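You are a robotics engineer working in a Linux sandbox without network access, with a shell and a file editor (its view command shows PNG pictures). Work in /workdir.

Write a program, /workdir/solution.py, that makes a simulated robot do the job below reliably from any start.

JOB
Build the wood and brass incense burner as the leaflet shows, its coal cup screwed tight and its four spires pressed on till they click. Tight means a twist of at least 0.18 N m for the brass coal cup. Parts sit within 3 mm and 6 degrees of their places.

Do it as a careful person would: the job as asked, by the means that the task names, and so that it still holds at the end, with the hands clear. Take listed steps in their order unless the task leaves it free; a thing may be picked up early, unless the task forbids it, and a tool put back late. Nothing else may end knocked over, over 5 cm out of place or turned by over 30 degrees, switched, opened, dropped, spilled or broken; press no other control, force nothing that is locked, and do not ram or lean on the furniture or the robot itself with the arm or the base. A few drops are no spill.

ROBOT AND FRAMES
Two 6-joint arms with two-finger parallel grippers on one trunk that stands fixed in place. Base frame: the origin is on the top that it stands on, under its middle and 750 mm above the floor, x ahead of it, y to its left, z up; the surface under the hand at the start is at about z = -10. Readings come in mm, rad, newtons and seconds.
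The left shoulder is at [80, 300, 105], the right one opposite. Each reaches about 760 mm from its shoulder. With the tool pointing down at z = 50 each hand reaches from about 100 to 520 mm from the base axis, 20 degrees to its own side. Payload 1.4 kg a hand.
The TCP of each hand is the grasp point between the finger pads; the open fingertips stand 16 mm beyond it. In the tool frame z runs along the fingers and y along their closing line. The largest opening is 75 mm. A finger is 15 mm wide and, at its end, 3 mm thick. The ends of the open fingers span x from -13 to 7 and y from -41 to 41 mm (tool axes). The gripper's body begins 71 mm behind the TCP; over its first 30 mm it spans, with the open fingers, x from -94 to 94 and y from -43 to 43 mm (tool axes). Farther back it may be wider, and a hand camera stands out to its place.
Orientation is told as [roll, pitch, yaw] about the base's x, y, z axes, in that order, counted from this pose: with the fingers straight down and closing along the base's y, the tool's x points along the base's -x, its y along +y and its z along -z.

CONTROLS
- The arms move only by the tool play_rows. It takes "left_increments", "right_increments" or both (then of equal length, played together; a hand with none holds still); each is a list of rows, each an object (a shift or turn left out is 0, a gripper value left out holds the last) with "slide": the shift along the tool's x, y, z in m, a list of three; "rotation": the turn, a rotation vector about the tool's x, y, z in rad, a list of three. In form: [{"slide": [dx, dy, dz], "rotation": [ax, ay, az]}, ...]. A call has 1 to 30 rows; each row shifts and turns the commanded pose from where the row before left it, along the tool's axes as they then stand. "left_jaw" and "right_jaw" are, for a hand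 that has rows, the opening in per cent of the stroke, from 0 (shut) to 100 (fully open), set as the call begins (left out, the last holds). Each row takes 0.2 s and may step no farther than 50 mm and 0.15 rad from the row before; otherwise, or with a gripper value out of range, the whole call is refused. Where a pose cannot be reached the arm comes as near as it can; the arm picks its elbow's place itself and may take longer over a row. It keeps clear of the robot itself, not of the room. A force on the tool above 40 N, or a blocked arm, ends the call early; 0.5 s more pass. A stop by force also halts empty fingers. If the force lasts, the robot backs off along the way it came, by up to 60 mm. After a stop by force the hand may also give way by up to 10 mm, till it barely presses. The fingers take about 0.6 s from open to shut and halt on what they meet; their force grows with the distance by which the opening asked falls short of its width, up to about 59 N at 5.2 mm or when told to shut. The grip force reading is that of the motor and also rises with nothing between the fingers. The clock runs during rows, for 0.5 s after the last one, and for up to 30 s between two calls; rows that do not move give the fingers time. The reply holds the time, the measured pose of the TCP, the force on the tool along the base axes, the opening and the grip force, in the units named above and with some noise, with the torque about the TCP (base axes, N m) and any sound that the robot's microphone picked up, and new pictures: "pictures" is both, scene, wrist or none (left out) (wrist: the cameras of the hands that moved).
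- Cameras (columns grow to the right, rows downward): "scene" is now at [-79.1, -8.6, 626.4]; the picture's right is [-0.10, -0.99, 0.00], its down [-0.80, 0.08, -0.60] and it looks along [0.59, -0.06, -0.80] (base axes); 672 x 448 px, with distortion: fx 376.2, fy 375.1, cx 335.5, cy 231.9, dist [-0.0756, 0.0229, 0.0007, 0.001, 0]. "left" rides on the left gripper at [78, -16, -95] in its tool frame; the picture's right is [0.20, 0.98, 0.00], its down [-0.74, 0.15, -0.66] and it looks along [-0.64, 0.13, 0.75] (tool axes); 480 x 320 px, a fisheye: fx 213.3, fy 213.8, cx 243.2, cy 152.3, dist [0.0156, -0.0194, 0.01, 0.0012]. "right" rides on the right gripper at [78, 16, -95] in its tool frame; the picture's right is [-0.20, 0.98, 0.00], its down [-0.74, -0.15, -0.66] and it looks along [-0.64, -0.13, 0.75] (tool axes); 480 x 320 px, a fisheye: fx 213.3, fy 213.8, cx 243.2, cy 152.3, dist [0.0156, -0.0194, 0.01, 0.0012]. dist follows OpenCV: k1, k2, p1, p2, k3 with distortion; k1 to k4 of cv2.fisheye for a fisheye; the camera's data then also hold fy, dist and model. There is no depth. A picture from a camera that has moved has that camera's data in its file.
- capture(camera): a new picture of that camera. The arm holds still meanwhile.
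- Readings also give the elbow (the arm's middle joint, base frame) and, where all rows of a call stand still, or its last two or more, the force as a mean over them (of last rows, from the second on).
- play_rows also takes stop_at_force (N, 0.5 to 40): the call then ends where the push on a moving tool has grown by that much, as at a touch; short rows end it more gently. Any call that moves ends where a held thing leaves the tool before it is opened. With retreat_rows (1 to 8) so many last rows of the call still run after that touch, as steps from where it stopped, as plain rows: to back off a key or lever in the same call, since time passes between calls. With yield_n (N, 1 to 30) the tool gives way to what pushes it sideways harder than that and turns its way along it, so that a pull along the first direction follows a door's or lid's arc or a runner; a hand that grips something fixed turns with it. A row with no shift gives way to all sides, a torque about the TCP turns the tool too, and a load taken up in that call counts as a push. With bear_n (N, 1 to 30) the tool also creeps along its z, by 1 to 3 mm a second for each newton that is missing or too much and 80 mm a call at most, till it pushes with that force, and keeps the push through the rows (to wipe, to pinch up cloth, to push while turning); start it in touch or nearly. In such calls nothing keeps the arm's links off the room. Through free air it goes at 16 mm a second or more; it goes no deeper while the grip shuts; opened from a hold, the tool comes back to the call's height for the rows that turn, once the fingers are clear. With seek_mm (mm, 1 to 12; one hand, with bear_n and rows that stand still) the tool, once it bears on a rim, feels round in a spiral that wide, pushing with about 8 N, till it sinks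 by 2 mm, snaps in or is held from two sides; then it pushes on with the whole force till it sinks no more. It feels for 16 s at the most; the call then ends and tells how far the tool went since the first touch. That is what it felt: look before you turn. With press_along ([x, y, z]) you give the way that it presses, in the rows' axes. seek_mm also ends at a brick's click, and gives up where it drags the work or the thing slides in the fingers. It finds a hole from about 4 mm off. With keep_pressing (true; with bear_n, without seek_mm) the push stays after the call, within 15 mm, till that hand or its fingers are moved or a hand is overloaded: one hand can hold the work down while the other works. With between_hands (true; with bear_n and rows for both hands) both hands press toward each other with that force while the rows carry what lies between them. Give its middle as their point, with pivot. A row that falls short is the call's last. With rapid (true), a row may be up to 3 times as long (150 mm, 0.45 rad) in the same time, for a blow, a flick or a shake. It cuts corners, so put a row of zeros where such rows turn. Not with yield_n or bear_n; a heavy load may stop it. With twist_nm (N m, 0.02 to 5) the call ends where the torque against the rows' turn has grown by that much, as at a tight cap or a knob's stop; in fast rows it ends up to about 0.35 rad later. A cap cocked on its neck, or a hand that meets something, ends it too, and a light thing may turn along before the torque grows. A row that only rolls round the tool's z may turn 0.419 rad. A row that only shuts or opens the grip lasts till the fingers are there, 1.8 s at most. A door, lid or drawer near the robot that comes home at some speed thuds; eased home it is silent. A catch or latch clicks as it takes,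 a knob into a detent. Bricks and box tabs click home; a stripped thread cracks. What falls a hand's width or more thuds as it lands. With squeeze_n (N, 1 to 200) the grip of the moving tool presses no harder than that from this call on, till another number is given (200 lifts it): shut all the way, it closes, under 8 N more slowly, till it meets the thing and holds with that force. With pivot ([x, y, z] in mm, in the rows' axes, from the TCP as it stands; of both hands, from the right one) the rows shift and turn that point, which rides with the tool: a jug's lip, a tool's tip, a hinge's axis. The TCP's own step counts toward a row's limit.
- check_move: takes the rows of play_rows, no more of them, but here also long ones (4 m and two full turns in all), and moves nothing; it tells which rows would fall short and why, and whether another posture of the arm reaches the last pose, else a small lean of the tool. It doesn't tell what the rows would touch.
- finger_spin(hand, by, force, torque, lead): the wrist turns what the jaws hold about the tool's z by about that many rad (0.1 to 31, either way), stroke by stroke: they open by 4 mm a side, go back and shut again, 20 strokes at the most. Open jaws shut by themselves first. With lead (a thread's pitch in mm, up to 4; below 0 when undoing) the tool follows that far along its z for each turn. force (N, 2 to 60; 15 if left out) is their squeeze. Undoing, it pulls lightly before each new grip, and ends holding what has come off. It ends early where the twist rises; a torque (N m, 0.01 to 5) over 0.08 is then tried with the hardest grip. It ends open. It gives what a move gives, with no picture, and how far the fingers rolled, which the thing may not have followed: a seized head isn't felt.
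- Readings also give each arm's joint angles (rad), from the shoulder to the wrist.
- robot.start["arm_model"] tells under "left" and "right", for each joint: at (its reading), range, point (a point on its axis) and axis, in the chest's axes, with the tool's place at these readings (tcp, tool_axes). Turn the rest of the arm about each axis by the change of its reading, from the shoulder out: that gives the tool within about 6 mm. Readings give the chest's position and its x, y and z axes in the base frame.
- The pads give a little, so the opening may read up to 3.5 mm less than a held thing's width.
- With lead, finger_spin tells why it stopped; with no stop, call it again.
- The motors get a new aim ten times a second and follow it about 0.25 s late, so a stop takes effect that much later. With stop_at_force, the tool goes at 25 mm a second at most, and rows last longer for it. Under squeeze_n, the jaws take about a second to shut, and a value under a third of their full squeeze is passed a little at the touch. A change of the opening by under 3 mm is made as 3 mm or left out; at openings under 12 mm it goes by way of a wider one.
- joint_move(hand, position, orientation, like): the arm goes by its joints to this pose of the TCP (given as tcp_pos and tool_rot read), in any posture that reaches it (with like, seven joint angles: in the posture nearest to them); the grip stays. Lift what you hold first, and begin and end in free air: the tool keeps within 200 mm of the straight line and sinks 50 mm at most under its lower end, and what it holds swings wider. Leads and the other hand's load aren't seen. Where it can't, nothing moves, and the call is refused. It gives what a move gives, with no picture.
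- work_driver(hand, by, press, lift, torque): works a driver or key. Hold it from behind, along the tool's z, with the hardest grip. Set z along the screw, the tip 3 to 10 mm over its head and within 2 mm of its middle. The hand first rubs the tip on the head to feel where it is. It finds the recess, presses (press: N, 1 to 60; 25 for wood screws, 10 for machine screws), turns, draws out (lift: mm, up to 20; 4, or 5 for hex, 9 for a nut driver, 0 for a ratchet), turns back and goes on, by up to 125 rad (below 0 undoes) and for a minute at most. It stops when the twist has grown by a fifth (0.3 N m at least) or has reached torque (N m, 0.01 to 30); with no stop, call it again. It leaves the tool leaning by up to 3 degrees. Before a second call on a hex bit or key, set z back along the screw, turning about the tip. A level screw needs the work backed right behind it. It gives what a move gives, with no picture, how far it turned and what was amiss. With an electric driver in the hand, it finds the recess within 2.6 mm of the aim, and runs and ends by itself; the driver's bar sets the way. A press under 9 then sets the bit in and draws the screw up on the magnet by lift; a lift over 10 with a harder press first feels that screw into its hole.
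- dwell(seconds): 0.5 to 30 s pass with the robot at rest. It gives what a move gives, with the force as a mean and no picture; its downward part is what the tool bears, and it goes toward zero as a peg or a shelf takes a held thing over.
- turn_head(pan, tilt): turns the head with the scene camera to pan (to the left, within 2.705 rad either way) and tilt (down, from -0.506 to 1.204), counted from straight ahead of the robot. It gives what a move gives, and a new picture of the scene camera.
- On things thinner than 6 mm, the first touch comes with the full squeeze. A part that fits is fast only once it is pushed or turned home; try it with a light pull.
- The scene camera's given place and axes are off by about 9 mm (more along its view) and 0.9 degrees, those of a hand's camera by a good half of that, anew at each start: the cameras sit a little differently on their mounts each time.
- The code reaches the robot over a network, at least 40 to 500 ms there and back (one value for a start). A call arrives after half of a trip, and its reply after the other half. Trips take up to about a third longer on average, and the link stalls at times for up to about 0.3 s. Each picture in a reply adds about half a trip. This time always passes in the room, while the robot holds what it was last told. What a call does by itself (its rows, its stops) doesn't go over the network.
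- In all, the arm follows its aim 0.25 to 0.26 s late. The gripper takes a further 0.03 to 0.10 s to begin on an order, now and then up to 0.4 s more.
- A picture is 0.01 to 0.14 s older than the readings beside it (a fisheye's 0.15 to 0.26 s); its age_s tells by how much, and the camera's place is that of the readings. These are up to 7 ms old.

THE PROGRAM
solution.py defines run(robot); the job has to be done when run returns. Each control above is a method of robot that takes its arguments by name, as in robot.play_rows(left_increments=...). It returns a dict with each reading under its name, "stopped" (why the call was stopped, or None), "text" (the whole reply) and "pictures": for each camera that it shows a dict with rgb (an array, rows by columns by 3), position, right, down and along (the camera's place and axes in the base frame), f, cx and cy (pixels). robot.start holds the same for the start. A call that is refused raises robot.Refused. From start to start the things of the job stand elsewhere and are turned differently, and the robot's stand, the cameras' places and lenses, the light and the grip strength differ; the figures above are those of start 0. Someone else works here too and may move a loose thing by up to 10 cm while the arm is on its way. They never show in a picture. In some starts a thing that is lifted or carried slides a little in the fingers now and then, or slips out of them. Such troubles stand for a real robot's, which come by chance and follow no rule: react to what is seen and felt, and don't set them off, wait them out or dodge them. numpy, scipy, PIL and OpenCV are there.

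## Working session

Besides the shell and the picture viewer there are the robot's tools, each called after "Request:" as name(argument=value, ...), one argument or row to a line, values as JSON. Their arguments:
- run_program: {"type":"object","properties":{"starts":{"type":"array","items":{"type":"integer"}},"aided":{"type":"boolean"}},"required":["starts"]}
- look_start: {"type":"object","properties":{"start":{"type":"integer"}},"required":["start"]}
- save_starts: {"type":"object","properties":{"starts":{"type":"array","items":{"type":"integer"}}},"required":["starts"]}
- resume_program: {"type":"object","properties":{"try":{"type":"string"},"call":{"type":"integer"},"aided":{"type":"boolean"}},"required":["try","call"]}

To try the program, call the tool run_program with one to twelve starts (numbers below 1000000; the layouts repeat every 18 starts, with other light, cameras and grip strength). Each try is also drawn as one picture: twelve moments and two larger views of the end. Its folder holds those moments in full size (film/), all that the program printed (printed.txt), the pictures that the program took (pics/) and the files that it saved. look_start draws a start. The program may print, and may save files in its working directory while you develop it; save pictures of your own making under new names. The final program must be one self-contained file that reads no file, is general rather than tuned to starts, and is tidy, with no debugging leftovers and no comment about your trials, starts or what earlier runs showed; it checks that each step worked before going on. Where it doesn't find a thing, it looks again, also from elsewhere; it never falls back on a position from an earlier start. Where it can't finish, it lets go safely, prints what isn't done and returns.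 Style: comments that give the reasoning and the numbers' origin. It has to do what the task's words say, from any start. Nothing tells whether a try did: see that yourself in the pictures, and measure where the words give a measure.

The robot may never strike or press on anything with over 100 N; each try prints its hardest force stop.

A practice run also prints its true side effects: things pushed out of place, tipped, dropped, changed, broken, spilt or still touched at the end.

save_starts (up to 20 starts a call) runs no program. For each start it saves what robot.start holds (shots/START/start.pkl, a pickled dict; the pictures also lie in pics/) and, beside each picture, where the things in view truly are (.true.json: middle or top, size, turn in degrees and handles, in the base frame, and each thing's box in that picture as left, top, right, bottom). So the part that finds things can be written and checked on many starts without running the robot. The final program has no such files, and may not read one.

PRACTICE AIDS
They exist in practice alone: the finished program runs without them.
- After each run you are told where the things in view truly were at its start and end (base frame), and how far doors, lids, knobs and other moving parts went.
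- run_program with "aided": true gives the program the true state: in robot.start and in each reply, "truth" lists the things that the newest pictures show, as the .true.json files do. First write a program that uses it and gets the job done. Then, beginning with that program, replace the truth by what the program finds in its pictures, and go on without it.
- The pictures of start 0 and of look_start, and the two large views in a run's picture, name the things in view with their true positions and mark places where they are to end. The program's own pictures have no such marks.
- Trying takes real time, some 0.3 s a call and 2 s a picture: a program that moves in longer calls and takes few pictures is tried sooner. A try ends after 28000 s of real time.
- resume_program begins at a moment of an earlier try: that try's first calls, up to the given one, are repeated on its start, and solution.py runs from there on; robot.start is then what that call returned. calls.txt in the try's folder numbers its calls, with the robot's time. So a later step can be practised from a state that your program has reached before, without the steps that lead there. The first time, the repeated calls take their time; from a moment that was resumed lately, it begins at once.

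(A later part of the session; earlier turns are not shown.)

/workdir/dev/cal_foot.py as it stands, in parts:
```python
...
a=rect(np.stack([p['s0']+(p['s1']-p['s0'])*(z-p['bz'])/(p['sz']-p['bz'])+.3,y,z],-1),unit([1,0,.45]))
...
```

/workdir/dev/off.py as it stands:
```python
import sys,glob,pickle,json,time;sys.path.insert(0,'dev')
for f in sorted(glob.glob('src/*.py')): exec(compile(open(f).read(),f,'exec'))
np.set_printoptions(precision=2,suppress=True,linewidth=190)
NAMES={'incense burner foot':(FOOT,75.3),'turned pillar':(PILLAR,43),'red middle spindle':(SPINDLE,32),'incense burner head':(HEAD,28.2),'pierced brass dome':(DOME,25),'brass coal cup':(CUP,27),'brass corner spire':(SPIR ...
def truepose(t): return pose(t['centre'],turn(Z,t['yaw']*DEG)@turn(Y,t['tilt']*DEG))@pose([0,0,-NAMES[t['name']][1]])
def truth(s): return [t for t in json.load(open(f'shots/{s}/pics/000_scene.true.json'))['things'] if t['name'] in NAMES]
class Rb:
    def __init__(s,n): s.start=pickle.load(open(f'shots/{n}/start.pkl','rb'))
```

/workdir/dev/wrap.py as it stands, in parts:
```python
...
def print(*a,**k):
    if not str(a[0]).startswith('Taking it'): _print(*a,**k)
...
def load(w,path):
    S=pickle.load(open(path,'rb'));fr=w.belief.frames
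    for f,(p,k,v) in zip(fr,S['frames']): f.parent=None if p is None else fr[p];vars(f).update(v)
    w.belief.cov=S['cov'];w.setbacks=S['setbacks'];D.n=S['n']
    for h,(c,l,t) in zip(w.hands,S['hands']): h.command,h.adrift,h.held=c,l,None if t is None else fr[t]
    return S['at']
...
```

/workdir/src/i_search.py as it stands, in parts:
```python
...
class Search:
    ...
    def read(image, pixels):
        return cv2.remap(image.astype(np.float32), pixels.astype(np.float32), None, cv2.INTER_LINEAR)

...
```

View /workdir/v/a.png

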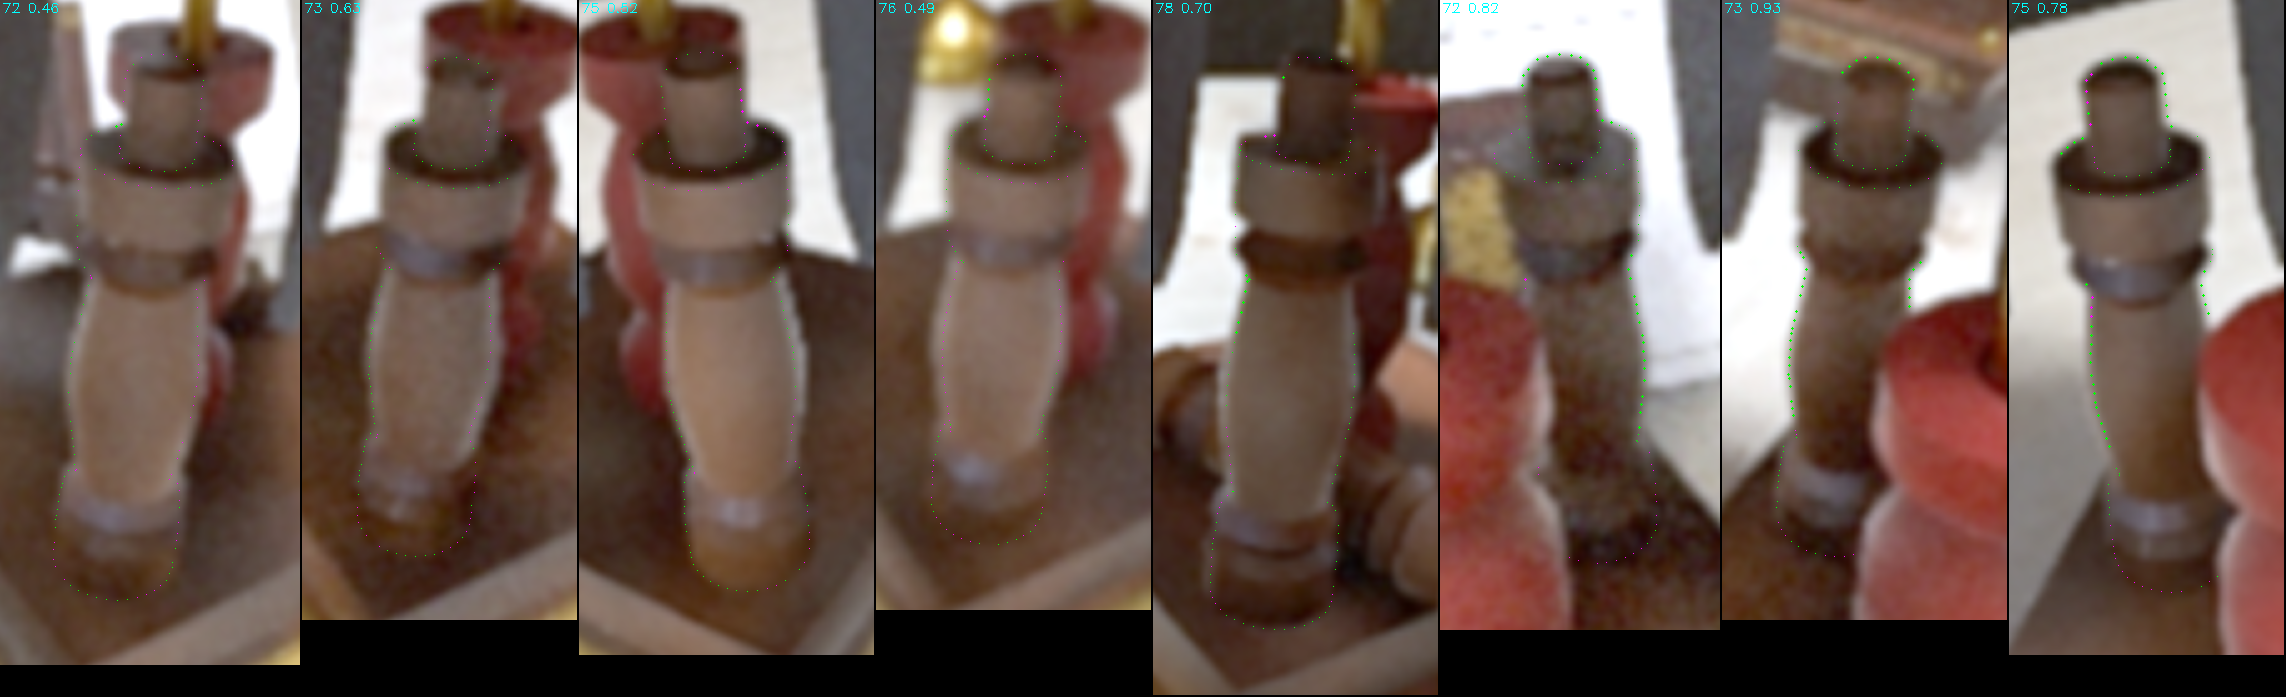

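```bash
cd /workdir && export OMP_NUM_THREADS=1; cat > /tmp/f.py <<'E'
exec(open('dev/off.py').read())
A=collections.defaultdict(list)
for d in sorted(glob.glob('runs/0[45]0_*')+glob.glob('runs/02[78]_*')):
    R=pickle.load(open(d+'/rec.pkl','rb'))
    if not R[0][2].get('truth'): continue
    T0=[t for t in R[0][2]['truth'] if t['name'] in NAMES]
    z0=np.median([t['foot_top_z'][0] for t in T0 if 'pillar' not in t['name']])
    for t in T0: A['s '+t['name']].append([t['foot_top_z'][0]-z0,t['centre'][2]-z0,t['foot_top_z'][1]-z0,*t['size']])
    L={}
    for c,k,r in R:
        for t in r.get('truth') or []:
            if t['name'] in NAMES and t['tilt']==0 and t['foot_top_z'][0]-z0>35: L[t['name']]=t
    for n,t in L.items(): A['e '+n].append([t['foot_top_z'][0]-z0,t['centre'][2]-z0,t['foot_top_z'][1]-z0])
for k in sorted(A): a=np.array(A[k]);a=a[abs(a-np.median(a,0)).max(1)<1.6];print(k,len(a),a.mean(0))
E
python3 /tmp/f.py; cat dev/cal_foot.py; sed -n '/^def panels/,$p' src/b_shapes.py;  sed -n '/^class Body/,/def trace/p' src/b_shapes.py
```

```text
e brass coal cup 34 [139.65 166.65 193.65]
e brass corner spire 32 [165.88 182.41 198.88]
e incense burner head 35 [117.66 145.66 173.71]
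e pierced brass dome 26 [186.62 211.62 236.62]
e red middle spindle 36 [ 53.97  85.92 117.75]
e turned pillar 36 [ 42.92  85.94 128.94]
s brass coal cup 36 [ 0. 27. 54. 55. 55. 54.]
s brass corner spire 142 [ 0.    7.52 15.   15.   15.   33.  ]
s incense burner foot 36 [  0.    75.28 150.64 124.   124.   151.  ]
s incense burner head 36 [  0.  28.  56. 120. 120.  56.]
s leaflet 35 [  0.   132.6  265.26 420.   193.   265.  ]
s pierced brass dome 36 [ 0. 25. 50. 56. 56. 50.]
s pillar holder 36 [  0.  10.  20. 100. 100.  20.]
s red middle spindle 36 [ 0.   31.94 63.83 26.   26.   64.  ]
s tin of brass polish 32 [ 0. 14. 28. 87. 87. 28.]
s turned pillar 144 [ 9. 52. 95. 18. 18. 86.]
exec(open('dev/cal.py').read())
def make(p):
    g=type('p',(),p)
    side=lambda z:g.s0+(g.s1-g.s0)*(z-g.bz)/(g.sz-g.bz)+g.po
    return Shape([Body(WOOD,[(0,0),(g.b,0),(g.b,g.bz),(g.s0,g.bz),(g.s1,g.sz),(g.t,g.sz),(g.t,g.tz),(0,g.tz)],True),
      Body(BRASS,[(0,g.tz),(g.rr,g.tz),(g.rr,g.rz-1.5),(g.rr-1.2,g.rz),(0,g.rz)])],
      [(ring(g.hr,*(c*g.h),g.tz),HOLE,WOOD) for c in CORNERS]+panels(g.pw,(side(g.p0),g.p0),(side(g.p1),g.p1)))
p=dict(b=62,bz=10.5,s0=57.3,s1=43,sz=42,t=46,tz=53.3,rr=2.75,rz=150.7,hr=4.7,h=30,pw=36,p0=16.5,p1=34.5,po=0.3)
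data=[];pics=[];meta=[]
Gs=pickle.load(open('dev/fing.pkl','rb'))[1]
for n,run in enumerate((4,22,40)):
    L=pickle.load(open(f'runs/005_start{run}/log.pkl','rb'))
    F=pose([284,-118,{4:-7.7,22:-6.1,40:-0.1}[run]],turn(Z, 11*DEG))
    if run==4: L=L+pickle.load(open(f'runs/004_start4/log.pkl','rb'))
    for t,r,c in L:
        if t not in('foot','hyst'):continue
        (h,pic),=r['pictures'].items();v=View(pic);M=Gs[2*n+(h=='right')]@pose([-1.3,0,0]);oth=[(fingers(75),M)]
        try: G,o=fit1(v,make(p),M@inverse(read(r,h))@F,35,oth)
        except Exception as e: print(e);continue
        q=o.quality(G)
        if q>0.3: data.append([v,G,oth]);pics.append(pic);meta.append((run,h,t,{k:v for k,v in r.items() if k!='pictures'},M,F,c))
print(len(data))
p=dims(make,p,data,[k for k in p if k not in('b',)],2)
pickle.dump([(m,d[1],Outline(d[0],[(make(p),d[1])]+d[2],0).quality(d[1])) for m,d in zip(meta,data)],open('dev/err.pkl','wb'))
ii=np.argsort([norm(d[1][:3,3]) for d in data])[[0,1,2,4,10,60]]
grid([overlay(data[i][0],pics[i],[(Outline(data[i][0],[(make(p),data[i][1])]+data[i][2],0),data[i][1])],450) for i in ii],3)
def rect(P,nrm,mind=260):
    acc=0;wt=0
    for v,G,oth in data:
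        for k in range(4):
            H=G@pose(axes=turn(Z, k*np.pi/2));Q=apply(H,P);c=Q.reshape(-1,3).mean(0);cs=-(H[:3,:3]@nrm)@unit(c)
            if norm(c)>mind or cs<0.6:continue
            px=v.pixels(Q)
            if not v.shows(px).all():continue
            w=cs**2/norm(c)**4;acc=acc+w*v.sample(px);wt+=w
    return bright(np.clip(acc/wt*255,0,255)[...,::-1])
y,z=np.meshgrid(np.arange(-65,65,0.1),np.arange(55,0,-0.1))
a=rect(np.stack([p['s0']+(p['s1']-p['s0'])*(z-p['bz'])/(p['sz']-p['bz'])+.3,y,z],-1),unit([1,0,.45]))
y,x=np.meshgrid(np.arange(-65,65,0.1),np.arange(0,55,0.1))
b=rect(np.stack([x,y,x*0+p['tz']],-1),UP)
cv2.imwrite('v/b.png',np.vstack([a,b]))
def panels(half_width, height, slope, half_size, pitch, diamond):
    """The painted panels on four sloping sides, each with a row of five red diamonds."""
    tips = diamond * np.array([[1, 0], [0, 1], [-1, 0], [0, -1]])
    flat = [(CORNERS * half_size, PAINT, WOOD)] + [(tips + [i * pitch, 0], RED, PAINT)
                                                   for i in range(-2, 3)]
    face = pose([half_width, 0, height], turn(Y, slope))
    return [(apply(pose(axes=turn(Z, side * np.pi / 2)) @ face, polygon @ np.eye(3)[1:]), *paints)
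            for side in range(4) for polygon, *paints in flat]


class Block:
    """A convex body between two cross-sections."""

    def __init__(self, material, first, second, capped):
        corners = np.vstack([first, second])
        self.material, self.middle = material, corners.mean(0)
        self.extent = norm(corners - self.middle).max()
        self.planes = np.unique(ConvexHull(corners).equations.round(6), axis=0)
        lines = list(zip(first, second)) + list(zip(first, np.roll(first, 1, 0))) * capped
        self.lines = np.array([[a + s * (b - a), unit(b - a)] for a, b in lines
                               for s in spaced(norm(b - a), 1.5)])

    def edges(self, eye):
        normals, offsets = self.planes[:, :3], self.planes[:, 3]
        on = abs(self.lines[:, 0] @ normals.T + offsets) < 0.01
        facing = normals @ eye + offsets > 0
        outline = self.lines[(on & facing).any(1) & (on & ~facing).any(1)]
        return outline[:, 0], outline[:, 1]

    def distance(self, points):
        return (points @ self.planes[:, :3].T + self.planes[:, 3]).max(-1)

    def trace(self, eye, rays):
        slope = rays @ self.planes[:, :3].T + 1e-12
        t = -(self.planes[:, :3] @ eye + self.planes[:, 3]) / slope
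        enter, leave = np.where(slope < 0, t, 0).max(1), np.where(slope > 0, t, np.inf).min(1)
        return np.where(enter < leave, enter, np.inf)


# A finger's cross-sections from the tip back, fitted to the hand cameras' pictures:
# z, rear x, front x, and the inner and outer y counted from the pad.
FINGER_SECTIONS = [(16, -5.6, 5.3, 0.15, 2.75), (3.9, -16.6, 5.3, 0.15, 5.0),
                   (-11, -30.5, 5.3, 1.0, 7.65), (-42, -58.5, 5.6, 2.9, 20.4),
                   (-66, -80, 6, 3, 26)]


@functools.lru_cache(None)
def fingers(opening, pieces=4):
    blocks = []
    for side in (1, -1):
        cuts = [np.array([[x, side * (opening / 2 + y), z] for x, y in
                          ((rear, inner), (front, inner), (front, outer), (rear, outer))])
                for z, rear, front, inner, outer in FINGER_SECTIONS]
        blocks += [Block(FINGER, cuts[i], cuts[i + 1], i == 0) for i in range(pieces)]
    return Shape(blocks)


class Balls:
    """Balls that stand in for an arm where it hides things."""

    material = FINGER

    def __init__(self, middles, radii):
        self.middles, self.radii = middles, radii

    def trace(self, eye, rays):
        ahead = rays @ (self.middles - eye).T
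        inside = self.radii ** 2 + ahead ** 2 - norm(self.middles - eye) ** 2
        return np.where((inside > 0) & (ahead > 0), ahead, np.inf).min(1)


class Body:
    """A closed profile of (half width, height), anticlockwise, swept round or square."""

    def __init__(self, material, profile, square=False, at=(0, 0, 0)):
        self.material, self.square, self.at = material, square, np.array(at, float)
        corners = np.array(profile, float)
        runs = np.roll(corners, -1, 0) - corners
        real = np.maximum(corners[:, 0], corners[:, 0] + runs[:, 0]) > 0  # not on the axis
        self.start, self.run = corners[real], runs[real]
        self.normal = unit(self.run[:, ::-1] * [1, -1])
        self.step = 3.0 if square else min(2.0, max(0.8, corners[:, 0].max() / 6))
        self.middle = self.at + UP * (corners[:, 1].min() + corners[:, 1].max()) / 2
        self.extent = np.hypot(corners[:, 0].max() * (1.42 if square else 1),
                               np.ptp(corners[:, 1]) / 2) + 0.1
        self.flank = np.array([[*(a + s * d), *d, *n] for a, d, n
                               in zip(self.start, self.run, self.normal) if abs(n[0]) > 0.05
                               for s in spaced(norm(d), self.step)])
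        self.creases = np.array(list(self._creases()))
        # Distances from the profile, in half millimetres and out to NEAR, are kept as a table.
        cells = np.round(2 * (corners + [0, NEAR])).astype(np.int32)
        inside = cv2.fillPoly(np.zeros(cells.max(0)[::-1] + 2 * NEAR, np.uint8), [cells], 1)
        self.field = (ndimage.distance_transform_edt(1 - inside)
                      - ndimage.distance_transform_edt(inside)).astype(np.float32) / 2

    def _creases(self):
        """Rows of a point on a sharp edge, its direction, and the two faces' normals."""
        for (r, z), n, m in zip(self.start, self.normal, np.roll(self.normal, 1, 0)):
            if r == 0:
                continue
            faces = [[0, 1, 0], [n[0], 0, n[1]], [m[0], 0, m[1]]]
            if self.square:
                for side, s in itertools.product(range(4), spaced(2 * r, self.step)):
                    yield np.array([[r, r * (2 * s - 1), z]] + faces) @ turn(Z, side * np.pi / 2)
            else:
                for s in spaced(2 * np.pi * r, self.step):
                    yield np.array([[r, 0, z]] + faces) @ turn(Z, 2 * np.pi * s)
        for side, (r, z, dr, dz, nr, nz) in itertools.product(range(4 * self.square), self.flank):
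            yield np.array([[r, r, z], unit([dr, dr, dz]), [nr, 0, nz],
                            [0, nr, nz]]) @ turn(Z, side * np.pi / 2)

    def edges(self, eye):
        """Points and directions of the outline seen from the eye, and of plain creases."""
        eye = eye - self.at
        point, along, one, two = self.creases.transpose(1, 0, 2)
        sees_one, sees_two = ((eye - point) * one).sum(1) > 0, ((eye - point) * two).sum(1) > 0
        keep = (sees_one != sees_two) | (sees_one & ((one * two).sum(1) < 0.5))
        point, along = [point[keep]], [along[keep]]
        if not self.square:
            r, z, dr, dz, nr, nz = self.flank.T
            cosine = (r - nz * (eye[2] - z) / nr) / max(np.hypot(*eye[:2]), 1e-6)
            keep = abs(cosine) < 1
            for side in (1, -1):
                a = np.arctan2(eye[1], eye[0]) + side * np.arccos(np.clip(cosine, -1, 1))
                point.append(np.c_[r * np.cos(a), r * np.sin(a), z][keep])
                along.append(unit(np.c_[dr * np.cos(a), dr * np.sin(a), dz])[keep])
        return np.vstack(point) + self.at, np.vstack(along)

    def width(self, x, y):
        return np.maximum(abs(x), abs(y)) if self.square else np.hypot(x, y)

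    def distance(self, points):
        x, y, z = np.moveaxis(points - self.at, -1, 0)
        rows, columns = self.field.shape
        return self.field[np.clip(2 * (z + NEAR) + 0.5, 0, rows - 1).astype(int),
                          np.minimum(2 * self.width(x, y) + 0.5, columns - 1).astype(int)]

    def trace(self, eye, rays):
```

```bash
cd /workdir && wc -l src/*.py && cat src/c_parts.py src/d_vision.py
```

```text
   122 src/a_geometry.py
   199 src/b_shapes.py
   135 src/c_parts.py
   249 src/d_vision.py
   156 src/e_arm.py
   199 src/f_belief.py
   145 src/g_hand.py
   215 src/h_world.py
   156 src/i_search.py
   171 src/j_plan.py
   117 src/k_survey.py
   382 src/l_job.py
  2246 total
# --------------------------------------------------------------------------------------
# The parts. Their profiles were fitted to close pictures, to about 0.3 mm. A part's origin
# is the middle of its lower end, and its z points up when it is in its place.
# --------------------------------------------------------------------------------------

FOOT_TOP, ROD_TOP = 53.4, 150.6
TENON, SHAFT = 11.0, 64.0  # a pillar's ends, and its length between them (the spindle's too)
HEAD_FLOOR, HEAD_RIM, PIN = 22.0, 48.0, 8.5
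CUP_RIM, DOME_LIP = 54.0, 6.2
THREAD, PITCH = 4.0, 1.0  # how far the cup is screwed down, and how far with each turn
WALL_SLOPE = np.arctan2(60 - 46.1, HEAD_RIM - HEAD_FLOOR)  # of the head's outer faces
SPINS = np.arange(0, 360, 15) * DEG


def mirrored(half, length):
    return half + [(r, length - z) for r, z in half[::-1]]


def grip(point, depth, tilt, axes=np.eye(3)):
    """The tool with a point at some depth between its pads, and its camera side tilted down."""
    return pose(point, axes @ turn(Y, -tilt * DEG) @ DOWN) @ pose([1, 0, -depth])


class Kind:
    """A kind of thing. The first of its bodies is the main one."""

    def __init__(self, name, bodies, marks=()):
        self.name, self.shape, self.body = name, Shape(bodies, marks), bodies[0]


class Part(Kind):
    """A kind of round or square thing.

    rests: the leans, in degrees, in which it can lie on the table, the usual one first;
    width: between the pads when it is held; hold: the height on it that the pads take;
    depth: how far beyond the TCP that is; tilts: the tool's, in degrees, the best first;
    travel: how far it sinks from where it first meets its peg or hole to its seat;
    weight: in newtons."""

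    def __init__(self, name, bodies, marks=(), rests=(0,), width=0, hold=0, depth=0, tilts=(),
                 travel=0, weight=0.3):
        super().__init__(name, bodies, marks)
        self.rests, self.width, self.hold, self.depth = rests, width, hold, depth
        self.travel, self.weight = travel, weight
        self.radius, self.height = self.body.start.max(0)
        self.reversal = pose(UP * self.height, DOWN)  # turns it end for end
        self.spins = SPINS[::6] if self.body.square else SPINS
        self.grips = [(grip(UP * hold, depth, tilt), abs(tilt - tilts[0]) / 40) for tilt in tilts]
        # A few points on its edges, about a centimetre apart, stand for it when it is carried.
        points = np.vstack([body.creases[:, 0] + body.at for body in bodies])
        cells = points // min(self.radius, 15)
        self.skin = points[np.unique(cells, axis=0, return_index=True)[1]]

    def span(self, hold):
        """Its width between the pads in a grip, which is the tool's pose in its own frame."""
        return self.height if abs(hold[2, 1]) > 0.9 else self.width

    def resting(self, rest, headings):
        """Its poses on a level face, with its middle over that face's origin."""
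        sine, cosine = np.sin(rest * DEG), np.cos(rest * DEG)
        place = [-sine * self.height / 2, 0, (self.body.start @ [sine, -cosine]).max()]
        return pose(axes=turn(Z, headings)) @ pose(place, turn(Y, rest * DEG))


FOOT = Part('foot',
            [Body(WOOD, [(0, 0), (62, 0), (62, 10.9), (57.4, 10.9), (43.7, 40), (46, 41),
                         (46, FOOT_TOP), (0, FOOT_TOP)], square=True),
             Body(BRASS, [(0, FOOT_TOP), (2.8, FOOT_TOP), (2.8, ROD_TOP - 1.5), (1.6, ROD_TOP),
                          (0, ROD_TOP)])],
            [(ring(4.6, *corner * 30, FOOT_TOP), HOLE, WOOD) for corner in CORNERS]
            + panels(51.5, 25.8, -25.3 * DEG, (35, 9.2), 12.6, 6))
HOLDER = Part('pillar holder', [Body(BEECH, [(0, 0), (50, 0), (50, 20), (0, 20)], square=True)])
TIN = Part('tin of polish', [Body(BRASS, [(0, 0), (39.5, 0), (39.5, 28), (0, 28)])])
SPINDLE = Part('spindle',
               [Body(RED, mirrored([(0, 0), (12.7, 0), (12.7, 7.7), (7.9, 14), (11.4, 23),
                                    (12.2, 29)], SHAFT))],
               [(ring(4, 0, 0, SHAFT), HOLE, RED)],
               rests=(0, 90), width=26, hold=60, depth=5, tilts=(30, 20, 10, 0, -12, 40, 50, 60, 72),
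               travel=ROD_TOP - FOOT_TOP)
PILLAR = Part('pillar',
              [Body(WOOD, mirrored([(0, 0), (3.1, 0), (4.3, 1.5), (4.3, TENON), (8.7, TENON),
                                    (8.7, 18.5), (8.2, 24.2), (6.4, 27.2), (8.1, 40)],
                                   SHAFT + 2 * TENON))],
              rests=(90,), width=18, hold=70, depth=5, tilts=(24, 32, 14, 2, -12, 42, 52, 62, 74),
              travel=TENON)
HEAD = Part('head',
            [Body(WOOD, [(0, 0), (46.1, 0), (46.1, 21.7), (60, HEAD_RIM), (45.1, HEAD_RIM),
                         (36, HEAD_FLOOR), (0, HEAD_FLOOR)], square=True)]
            + [Body(BRASS, [(0, 0), (2.3, 0), (2.3, PIN - 1), (1.4, PIN), (0, PIN)],
                    at=(*corner * 53, HEAD_RIM)) for corner in CORNERS],
            [(ring(3.7, 0, 0, HEAD_FLOOR), HOLE, WOOD)] + panels(53.3, 35, WALL_SLOPE, (38.5, 9.3), 13.8, 6.2),
            width=13.5, weight=1.8, travel=ROD_TOP - FOOT_TOP - SHAFT)
CUP = Part('coal cup',
           [Body(BRASS, [(0, 0), (15.7, 0), (15.5, 15.6), (23.8, 25.4), (27.3, 37.6),
                         (27.5, CUP_RIM), (25, CUP_RIM), (24.5, 38), (15, 23), (0, 23)])],
           rests=(0, 71), width=55, weight=1.5, hold=46, depth=6, tilts=(28, 18, 5, -8, 38, 48, 58),
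           travel=HEAD.travel - HEAD_FLOOR)
SPIRE = Part('spire',
             [Body(BRASS, [(0, 0), (7.3, 0), (7.3, 2.7), (6.5, 5), (7.3, 7.5), (7.2, 16.7),
                           (4.6, 23.2), (1, 33), (0, 33)])],
             [(ring(3, 0, 0, 0)[::-1], HOLE, BRASS)],
             rests=(90, 0), width=14.5, hold=13, depth=10, tilts=(30, 20, 10, 0, 40, 48, 56), travel=PIN)
DOME = Part('dome',
            [Body(BRASS, [(0, 0), (24, 0), (24, DOME_LIP), (28, DOME_LIP), (27.2, 8.5), (23.6, 16),
                          (18.5, 22), (12, 26.8), (5.4, 31), (6.8, 35), (6.8, 45.6), (0, 50.5)])],
            rests=(0, 119), width=14, hold=41, depth=10, tilts=(35, 25, 12, 0, -12, 45, 55),
            travel=DOME_LIP)
# A camera that is level with a pillar's top can hardly tell whether it leans that way.
PILLAR.grips = [(hold, cost + (lean(hold) < 145 * DEG)) for hold, cost in PILLAR.grips]
# The head is wider than the hand opens, so it is taken by a wall. It would swing till the
# wall's outer face lay flat on a pad, so the tool leans by that slope from the outset.
HEAD.grips = [(grip([0, -49.5, 39.5], 7, tilt, turn(X, WALL_SLOPE) @ turn(Z, side)),
               abs(tilt - 15) / 40) for tilt in (-10, 2, 15, 28, 40) for side in (0, np.pi)]

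# In the leaflet's order: what each kind of part goes on, and its seats there.
SEATS = {SPINDLE: (FOOT, [pose(FOOT_TOP * UP)]),
         PILLAR: (FOOT, [pose([*corner * 30, FOOT_TOP - TENON]) for corner in CORNERS]),
         HEAD: (FOOT, [pose((FOOT_TOP + SHAFT) * UP)]),
         CUP: (HEAD, [pose(HEAD_FLOOR * UP)]),
         SPIRE: (HEAD, [pose([*corner * 53, HEAD_RIM]) for corner in CORNERS]),
         DOME: (CUP, [pose((CUP_RIM - DOME_LIP) * UP)])}
HOLDER_SEATS = [pose([*corner * 26, HOLDER.height - TENON]) for corner in CORNERS]

# The leaflet is an A3 card that leans back on a prop; its x runs to the reader's right.
LEAFLET_FACE = pose([0, -97, 0], turn(X, 63.2 * DEG))
LEAFLET = Kind('leaflet',
               [Block(TABLE, *[np.array([[x, -97, 0], [x, 97, 0], [x, 37, 265]], float)
                               for x in (-210, 210)], False)],
               [(apply(LEAFLET_FACE, (CORNERS * 34 + [102, 49]) @ np.eye(2, 3)), WOOD, TABLE)])
# The middles of its printed pictures, the dark square "from above" first.
LEAFLET_PRINT = apply(LEAFLET_FACE, np.array(
    [[102, 49], [-100, 30], [-100, 71], [-149, 118], [-48, 125], [-149, 203], [-49, 201],
     [52, 200], [153, 233]]) @ np.eye(2, 3))


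# --------------------------------------------------------------------------------------
# Vision: the edges that the shapes should show are matched with those in a picture.
# --------------------------------------------------------------------------------------

class View:
    """A picture with its lens, in colours relative to the lit table."""

    def __init__(self, picture):
        self.focal = np.array([picture['f'], picture.get('fy', picture['f'])])
        self.centre = np.array([picture['cx'], picture['cy']])
        self.fisheye = picture.get('model') == 'fisheye'
        self.dist = np.array(picture.get('dist', np.zeros(5)), float)
        axes = np.array([picture['right'], picture['down'], picture['along']]).T
        self.given = pose(picture['position'], rot(rotvec(axes)))
        rgb = picture['rgb'].astype(np.float32)
        self.size = np.array(rgb.shape[1::-1])
        # The pale table is the largest bright area below the horizon, so it serves as white.
        grid = np.mgrid[:self.size[0]:6, :self.size[1]:6].reshape(2, -1).T
        fall = self.rays(grid) @ self.given[2, :3]
        low = rgb[tuple(grid[fall <= max(-0.2, np.percentile(fall, 20))].T[::-1])]
        self.white = np.median(low[low.sum(1) >= 0.7 * np.percentile(low.sum(1), 95)], 0)
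        self.colour = cv2.GaussianBlur(rgb / np.maximum(self.white, 1), (0, 0), 0.7)
        self.confirmed = set()  # the frames that it has shown to be where they are believed

    def pixels(self, points):
        """Where points, given in the camera's axes, appear."""
        x, y, z = np.moveaxis(points, -1, 0)
        k = self.dist
        if self.fisheye:
            r = np.maximum(np.hypot(x, y), 1e-9)
            a = np.arctan2(r, z)
            scale = a * np.polyval([*k[3::-1], 1], a * a) / r
            return np.stack([x * scale, y * scale], -1) * self.focal + self.centre
        z = np.maximum(z, 0.5 * np.hypot(x, y))  # the polynomial fails far outside the picture
        x, y = x / z, y / z
        r2 = x * x + y * y
        scale = np.polyval([k[4], k[1], k[0], 1], r2)
        return np.stack([x * scale + 2 * k[2] * x * y + k[3] * (r2 + 2 * x * x),
                         y * scale + 2 * k[3] * x * y + k[2] * (r2 + 2 * y * y)],
                        -1) * self.focal + self.centre

    def rays(self, pixels):
        """Unit directions, in the camera's axes, of an array of pixels."""
        flat = (np.asarray(pixels, float) - self.centre) / self.focal
        if not self.fisheye and len(flat):
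            flat = cv2.undistortPoints(flat.reshape(-1, 1, 2), np.eye(3), self.dist)[:, 0]
            return unit(np.c_[flat, np.ones(len(flat))])
        a = bent = np.maximum(norm(flat), 1e-9)
        for _ in range(4):
            a = bent / np.polyval([*self.dist[3::-1], 1], np.minimum(a * a, 2.5))
        return np.c_[flat * (np.sin(a) / bent)[:, None], np.cos(a)]

    def shows(self, pixels, border=3):
        inside = ((pixels > border) & (pixels < self.size - 1 - border)).all(-1)
        if self.fisheye:  # its picture is a disc as wide as the frame
            inside &= norm(pixels - self.centre) < self.size[0] / 2 - 8 - border
        return inside

    def sample(self, pixels):
        where = np.moveaxis(pixels, -1, 0)[::-1]
        return np.stack([ndimage.map_coordinates(self.colour[..., c], where, order=1, mode='nearest')
                         for c in range(3)], -1)


def trace(scene, rays):
    """Depth, material and number of the first thing on each ray.

    A scene is a list of (shape, pose in the camera's frame)."""
    depth = np.full(len(rays), np.inf)
    material, owner = np.full(len(rays), TABLE), np.full(len(rays), -1)
    for number, (shape, frame) in enumerate(scene):
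        eye, local = inverse(frame)[:3, 3], rays @ frame[:3, :3]
        for body in shape.bodies:
            reach = body.trace(eye, local)
            first = reach < depth
            depth[first], material[first], owner[first] = reach[first], body.material, number
    return depth, material, owner


class Outline:
    """The visible edges of the first thing of a scene, with the colour step expected at each."""

    def __init__(self, view, scene):
        self.view = view
        shape, frame = scene[0]
        eye = inverse(frame)[:3, 3]
        # A mark is of no use if it looks thin, or is seen so flatly that the varnish outshines it.
        self.points, self.along, middles = np.split(shape.marks[:, :9], 3, axis=1)
        pixel, across = self.project(frame)
        broad = ((view.pixels(apply(frame, middles)) - pixel) * across).sum(1) > 1.8
        normals = unit(np.cross(self.along, middles - self.points))
        marks = shape.marks[broad & ((normals * unit(eye - middles)).sum(1) > 0.3)]
        found = [(marks[:, :3], marks[:, 3:6])] + [body.edges(eye) for body in shape.bodies]
        self.points, self.along = map(np.vstack, zip(*found))
        pixel, across = self.project(frame)
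        # Blur makes edge points less than two pixels apart say the same.
        cells = np.c_[pixel // 2, np.round(across), norm(apply(frame, self.points)) // 8]
        chosen = np.unique(cells, axis=0, return_index=True)[1]
        chosen = chosen[view.shows(pixel[chosen])]
        # Rays just beside an edge tell whether it is hidden and what lies on its two sides.
        # Those further out tell whether another edge is so near that blur would merge them.
        beside = pixel[chosen] + np.array([-0.3, 0.3, -2.0, 2.0])[:, None, None] * across[chosen]
        depth, material, owner = (a.reshape(4, len(chosen)) for a
                                  in trace(scene, view.rays(beside.reshape(-1, 2))))
        keep = ((depth[:2].max(0) > norm(apply(frame, self.points[chosen])) - 1)
                & (owner[:2] == 0).any(0) & (material[:2] == material[2:]).all(0))
        marked = chosen < len(marks)
        material[:2, marked] = marks[chosen[marked], 9:].T
        self.points, self.along = self.points[chosen[keep]], self.along[chosen[keep]]
        sides, own = material[:2, keep], owner[:2, keep] == 0
        self.outward = 1.0 * own[0] - own[1]
        # Other edges show only by their shading, which also decides if wood is the darker side.
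        # Brass beside wood mirrors it.
        self.wooden = (sides == WOOD).any(0)
        self.plain = (sides[0] != sides[1]) & ~(self.wooden & np.isin(sides, (FINGER, RED, BRASS)).any(0))
        if shape.bodies[0].material == BRASS:  # broad, steep flanks fade into what they mirror
            flare = (self.points[:, :2] * self.along[:, :2]).sum(1) * self.along[:, 2]
            self.plain &= (flare < -0.1) | (self.along[:, 2] == 0) | (norm(self.points[:, :2]) < 12)
        # Behind an edge with nothing known there lies the pale table or the dark room.
        self.open = 1.0 * (sides[1] == TABLE) - (sides[0] == TABLE)
        steps = np.diff(COLOURS[[sides, np.where(sides == TABLE, ROOM, sides)]], axis=1)[:, 0]
        # Brass mirrors light and dark, so only its hue counts.
        self.steps = unit(steps - steps.mean(2, keepdims=True) * (sides == BRASS).any(0)[:, None])

    def project(self, frame):
        pixel = self.view.pixels(apply(frame, self.points))
        along = unit(self.view.pixels(apply(frame, self.points + 0.05 * self.along)) - pixel)
        return pixel, along[:, ::-1] * [1, -1]

    def flow(self, frame):
        """How the edge points' pixels change with a small motion of the thing: n x 2 x 6."""
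        pixels = [self.view.pixels(apply(nudged(frame, step), self.points))
                  for step in 1e-4 * np.eye(7, 6)]
        return np.stack(pixels[:6] - pixels[6], -1) / 1e-4

    def slide(self, frame, spread):
        """The shift in the picture that fits best, given its covariance."""
        pixel, across = self.project(frame)
        reach = int(min(3.5 * np.sqrt(spread.diagonal().max()), 60)) + 1
        smooth = np.pad(cv2.GaussianBlur(self.view.colour, (0, 0), 1.2),
                        [(reach + 4, reach + 4)] * 2 + [(0, 0)], 'edge')
        dx, dy = (cv2.Sobel(smooth, -1, *d) / 8 for d in ((1, 0), (0, 1)))
        dark = smooth[..., 1] < DARK
        chosen = np.flatnonzero(self.plain)
        shifts = np.mgrid[-reach:reach + 1, -reach:reach + 1].T
        score = np.zeros(shifts.shape[:2])
        for i in chosen[::1 + len(chosen) // 120]:
            here, behind = (np.s_[v:v + 2 * reach + 1, u:u + 2 * reach + 1] for u, v in
                            np.round([pixel[i], pixel[i] + 3 * self.open[i] * across[i]]).astype(int) + 4)
            step = np.where(dark[behind][..., None], self.steps[1][i], self.steps[0][i])
            gx, gy = (dx[here] * step).sum(2), (dy[here] * step).sum(2)
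            size = np.maximum(gx * across[i, 0] + gy * across[i, 1]
                              - abs(gx * across[i, 1] - gy * across[i, 0]), 0)
            score += size / (size + 0.04)
        score *= 1 - ((shifts @ inverse(spread)) * shifts).sum(2) / 50
        return shifts.reshape(-1, 2)[score.argmax()]

    def match(self, frame, reach):
        """Find each edge in the picture within reach pixels of where the pose puts it."""
        pixel, self.across = self.project(frame)
        offsets = np.arange(-reach - 3, reach + 3.1, 0.5)
        colours = self.view.sample(pixel[:, None] + offsets[:, None] * self.across[:, None])
        slope = (colours[:, 7:-3] - colours[:, 3:-7]) / 2
        dark = np.where(self.open[:, None] > 0, colours[:, 10:, 1], colours[:, :-10, 1]) < DARK
        step = np.where(dark[..., None], self.steps[1][:, None], self.steps[0][:, None])
        plain = self.plain[:, None] & ~(dark & (self.wooden & (self.open != 0))[:, None])
        size = np.where(plain, (slope * step).sum(2), norm(slope))
        size = np.maximum(size - 0.008, 0)  # grain gives slopes of about this much a pixel
        before, here, after = size[:, :-2], size[:, 1:-1], size[:, 2:]
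        offsets = offsets[6:-6]
        peaks = here / (here + 0.05) * ((here >= before) & (here > after))
        best = (np.arange(len(pixel)), (peaks * np.exp(-0.5 * (offsets / reach) ** 2)).argmax(1))
        bend = np.minimum(before[best] - 2 * here[best] + after[best], -1e-6)
        offset = offsets[best[1]] + np.clip(0.25 * (before[best] - after[best]) / bend, -0.3, 0.3)
        self.found = pixel + offset[:, None] * self.across
        self.strength, self.trust = peaks[best], np.where(plain[:, 1:-1][best], 1, 0.5)

    def misses(self, frame):
        """How far the matched edges lie from where a pose puts them, in pixels."""
        return ((self.view.pixels(apply(frame, self.points)) - self.found) * self.across).sum(1)

    def quality(self, frame):
        """The share of the edges, above all the plain ones, that lie where they belong."""
        self.match(frame, 2)
        met = (abs(self.misses(frame)) < 1) & (self.strength > 0.25 * self.trust)
        return float(np.average(met, weights=self.trust ** 2))


class Fit:
    """The pose in which the first thing of a scene has its edges on those of the picture.

    The spread is the covariance of its pose, as a small motion: first before, then after."""

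    def __init__(self, view, scene, spread):
        shape, start = scene[0]
        self.start, self.prior = start, spread
        self.frame, self.spread, self.quality = start, spread, 0.0
        self.outline = Outline(view, scene)
        if not self.visible():
            return
        flow = self.outline.flow(start)
        doubt = np.sqrt(np.einsum('npi,ij,npj->n', flow, spread, flow).mean())  # in pixels
        if doubt > 1.5 and self.outline.plain.mean() > 0.25:
            mean = flow.mean(0)
            wander = mean @ spread @ mean.T + np.eye(2)
            shift = self.outline.slide(start, wander)
            self.frame = nudged(start, spread @ mean.T @ inverse(wander) @ shift)
        for reach in (6, 4, 3, 2, 2)[0 if doubt > 4 else 2:]:
            self.outline = Outline(view, [(shape, self.frame)] + scene[1:])
            if not self.visible():
                return
            self.outline.match(self.frame, reach)
            self.settle(reach / 4)
        self.quality = self.outline.quality(self.frame)

    def visible(self):
        return np.where(self.outline.plain, 1, 0.25).sum() >= 12

    def shift(self):
        return motion(self.start, self.frame)

    def surprise(self):
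        """The square of how many standard deviations the fit lies from where it began."""
        return self.shift() @ inverse(self.prior) @ self.shift()

    def evidence(self, spread):
        """The log likelihood of the edges found, but for a constant, had this been the spread."""
        pull = inverse(self.spread) @ self.shift()
        known = inverse(self.spread) - inverse(self.prior) + inverse(spread)
        return (pull @ inverse(known) @ pull - np.linalg.slogdet(known @ spread)[1]) / 2

    def settle(self, tolerance):
        """Least squares that let stray edges go. A seventh unknown is how much blur and
        glare swell the whole outline (0.2 px); an edge point counts as good to 0.45 px."""
        outline = self.outline
        slopes = np.c_[np.einsum('np,npi->ni', outline.across, outline.flow(self.frame)),
                       outline.outward]
        weights = outline.trust * (outline.strength / 0.45) ** 2
        prior, swell = np.eye(7) / 0.2 ** 2, 0.0
        prior[:6, :6] = inverse(self.prior)
        for _ in range(4):
            misses = outline.misses(self.frame) + swell * outline.outward
            weighted = slopes.T * weights / (1 + (misses / tolerance) ** 2) ** 2
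            after = inverse(weighted @ slopes + prior)
            step = -after @ (weighted @ misses + prior @ np.r_[self.shift(), swell])
            self.frame, swell = nudged(self.frame, step[:6]), swell + step[6]
        self.spread = after[:6, :6]
```

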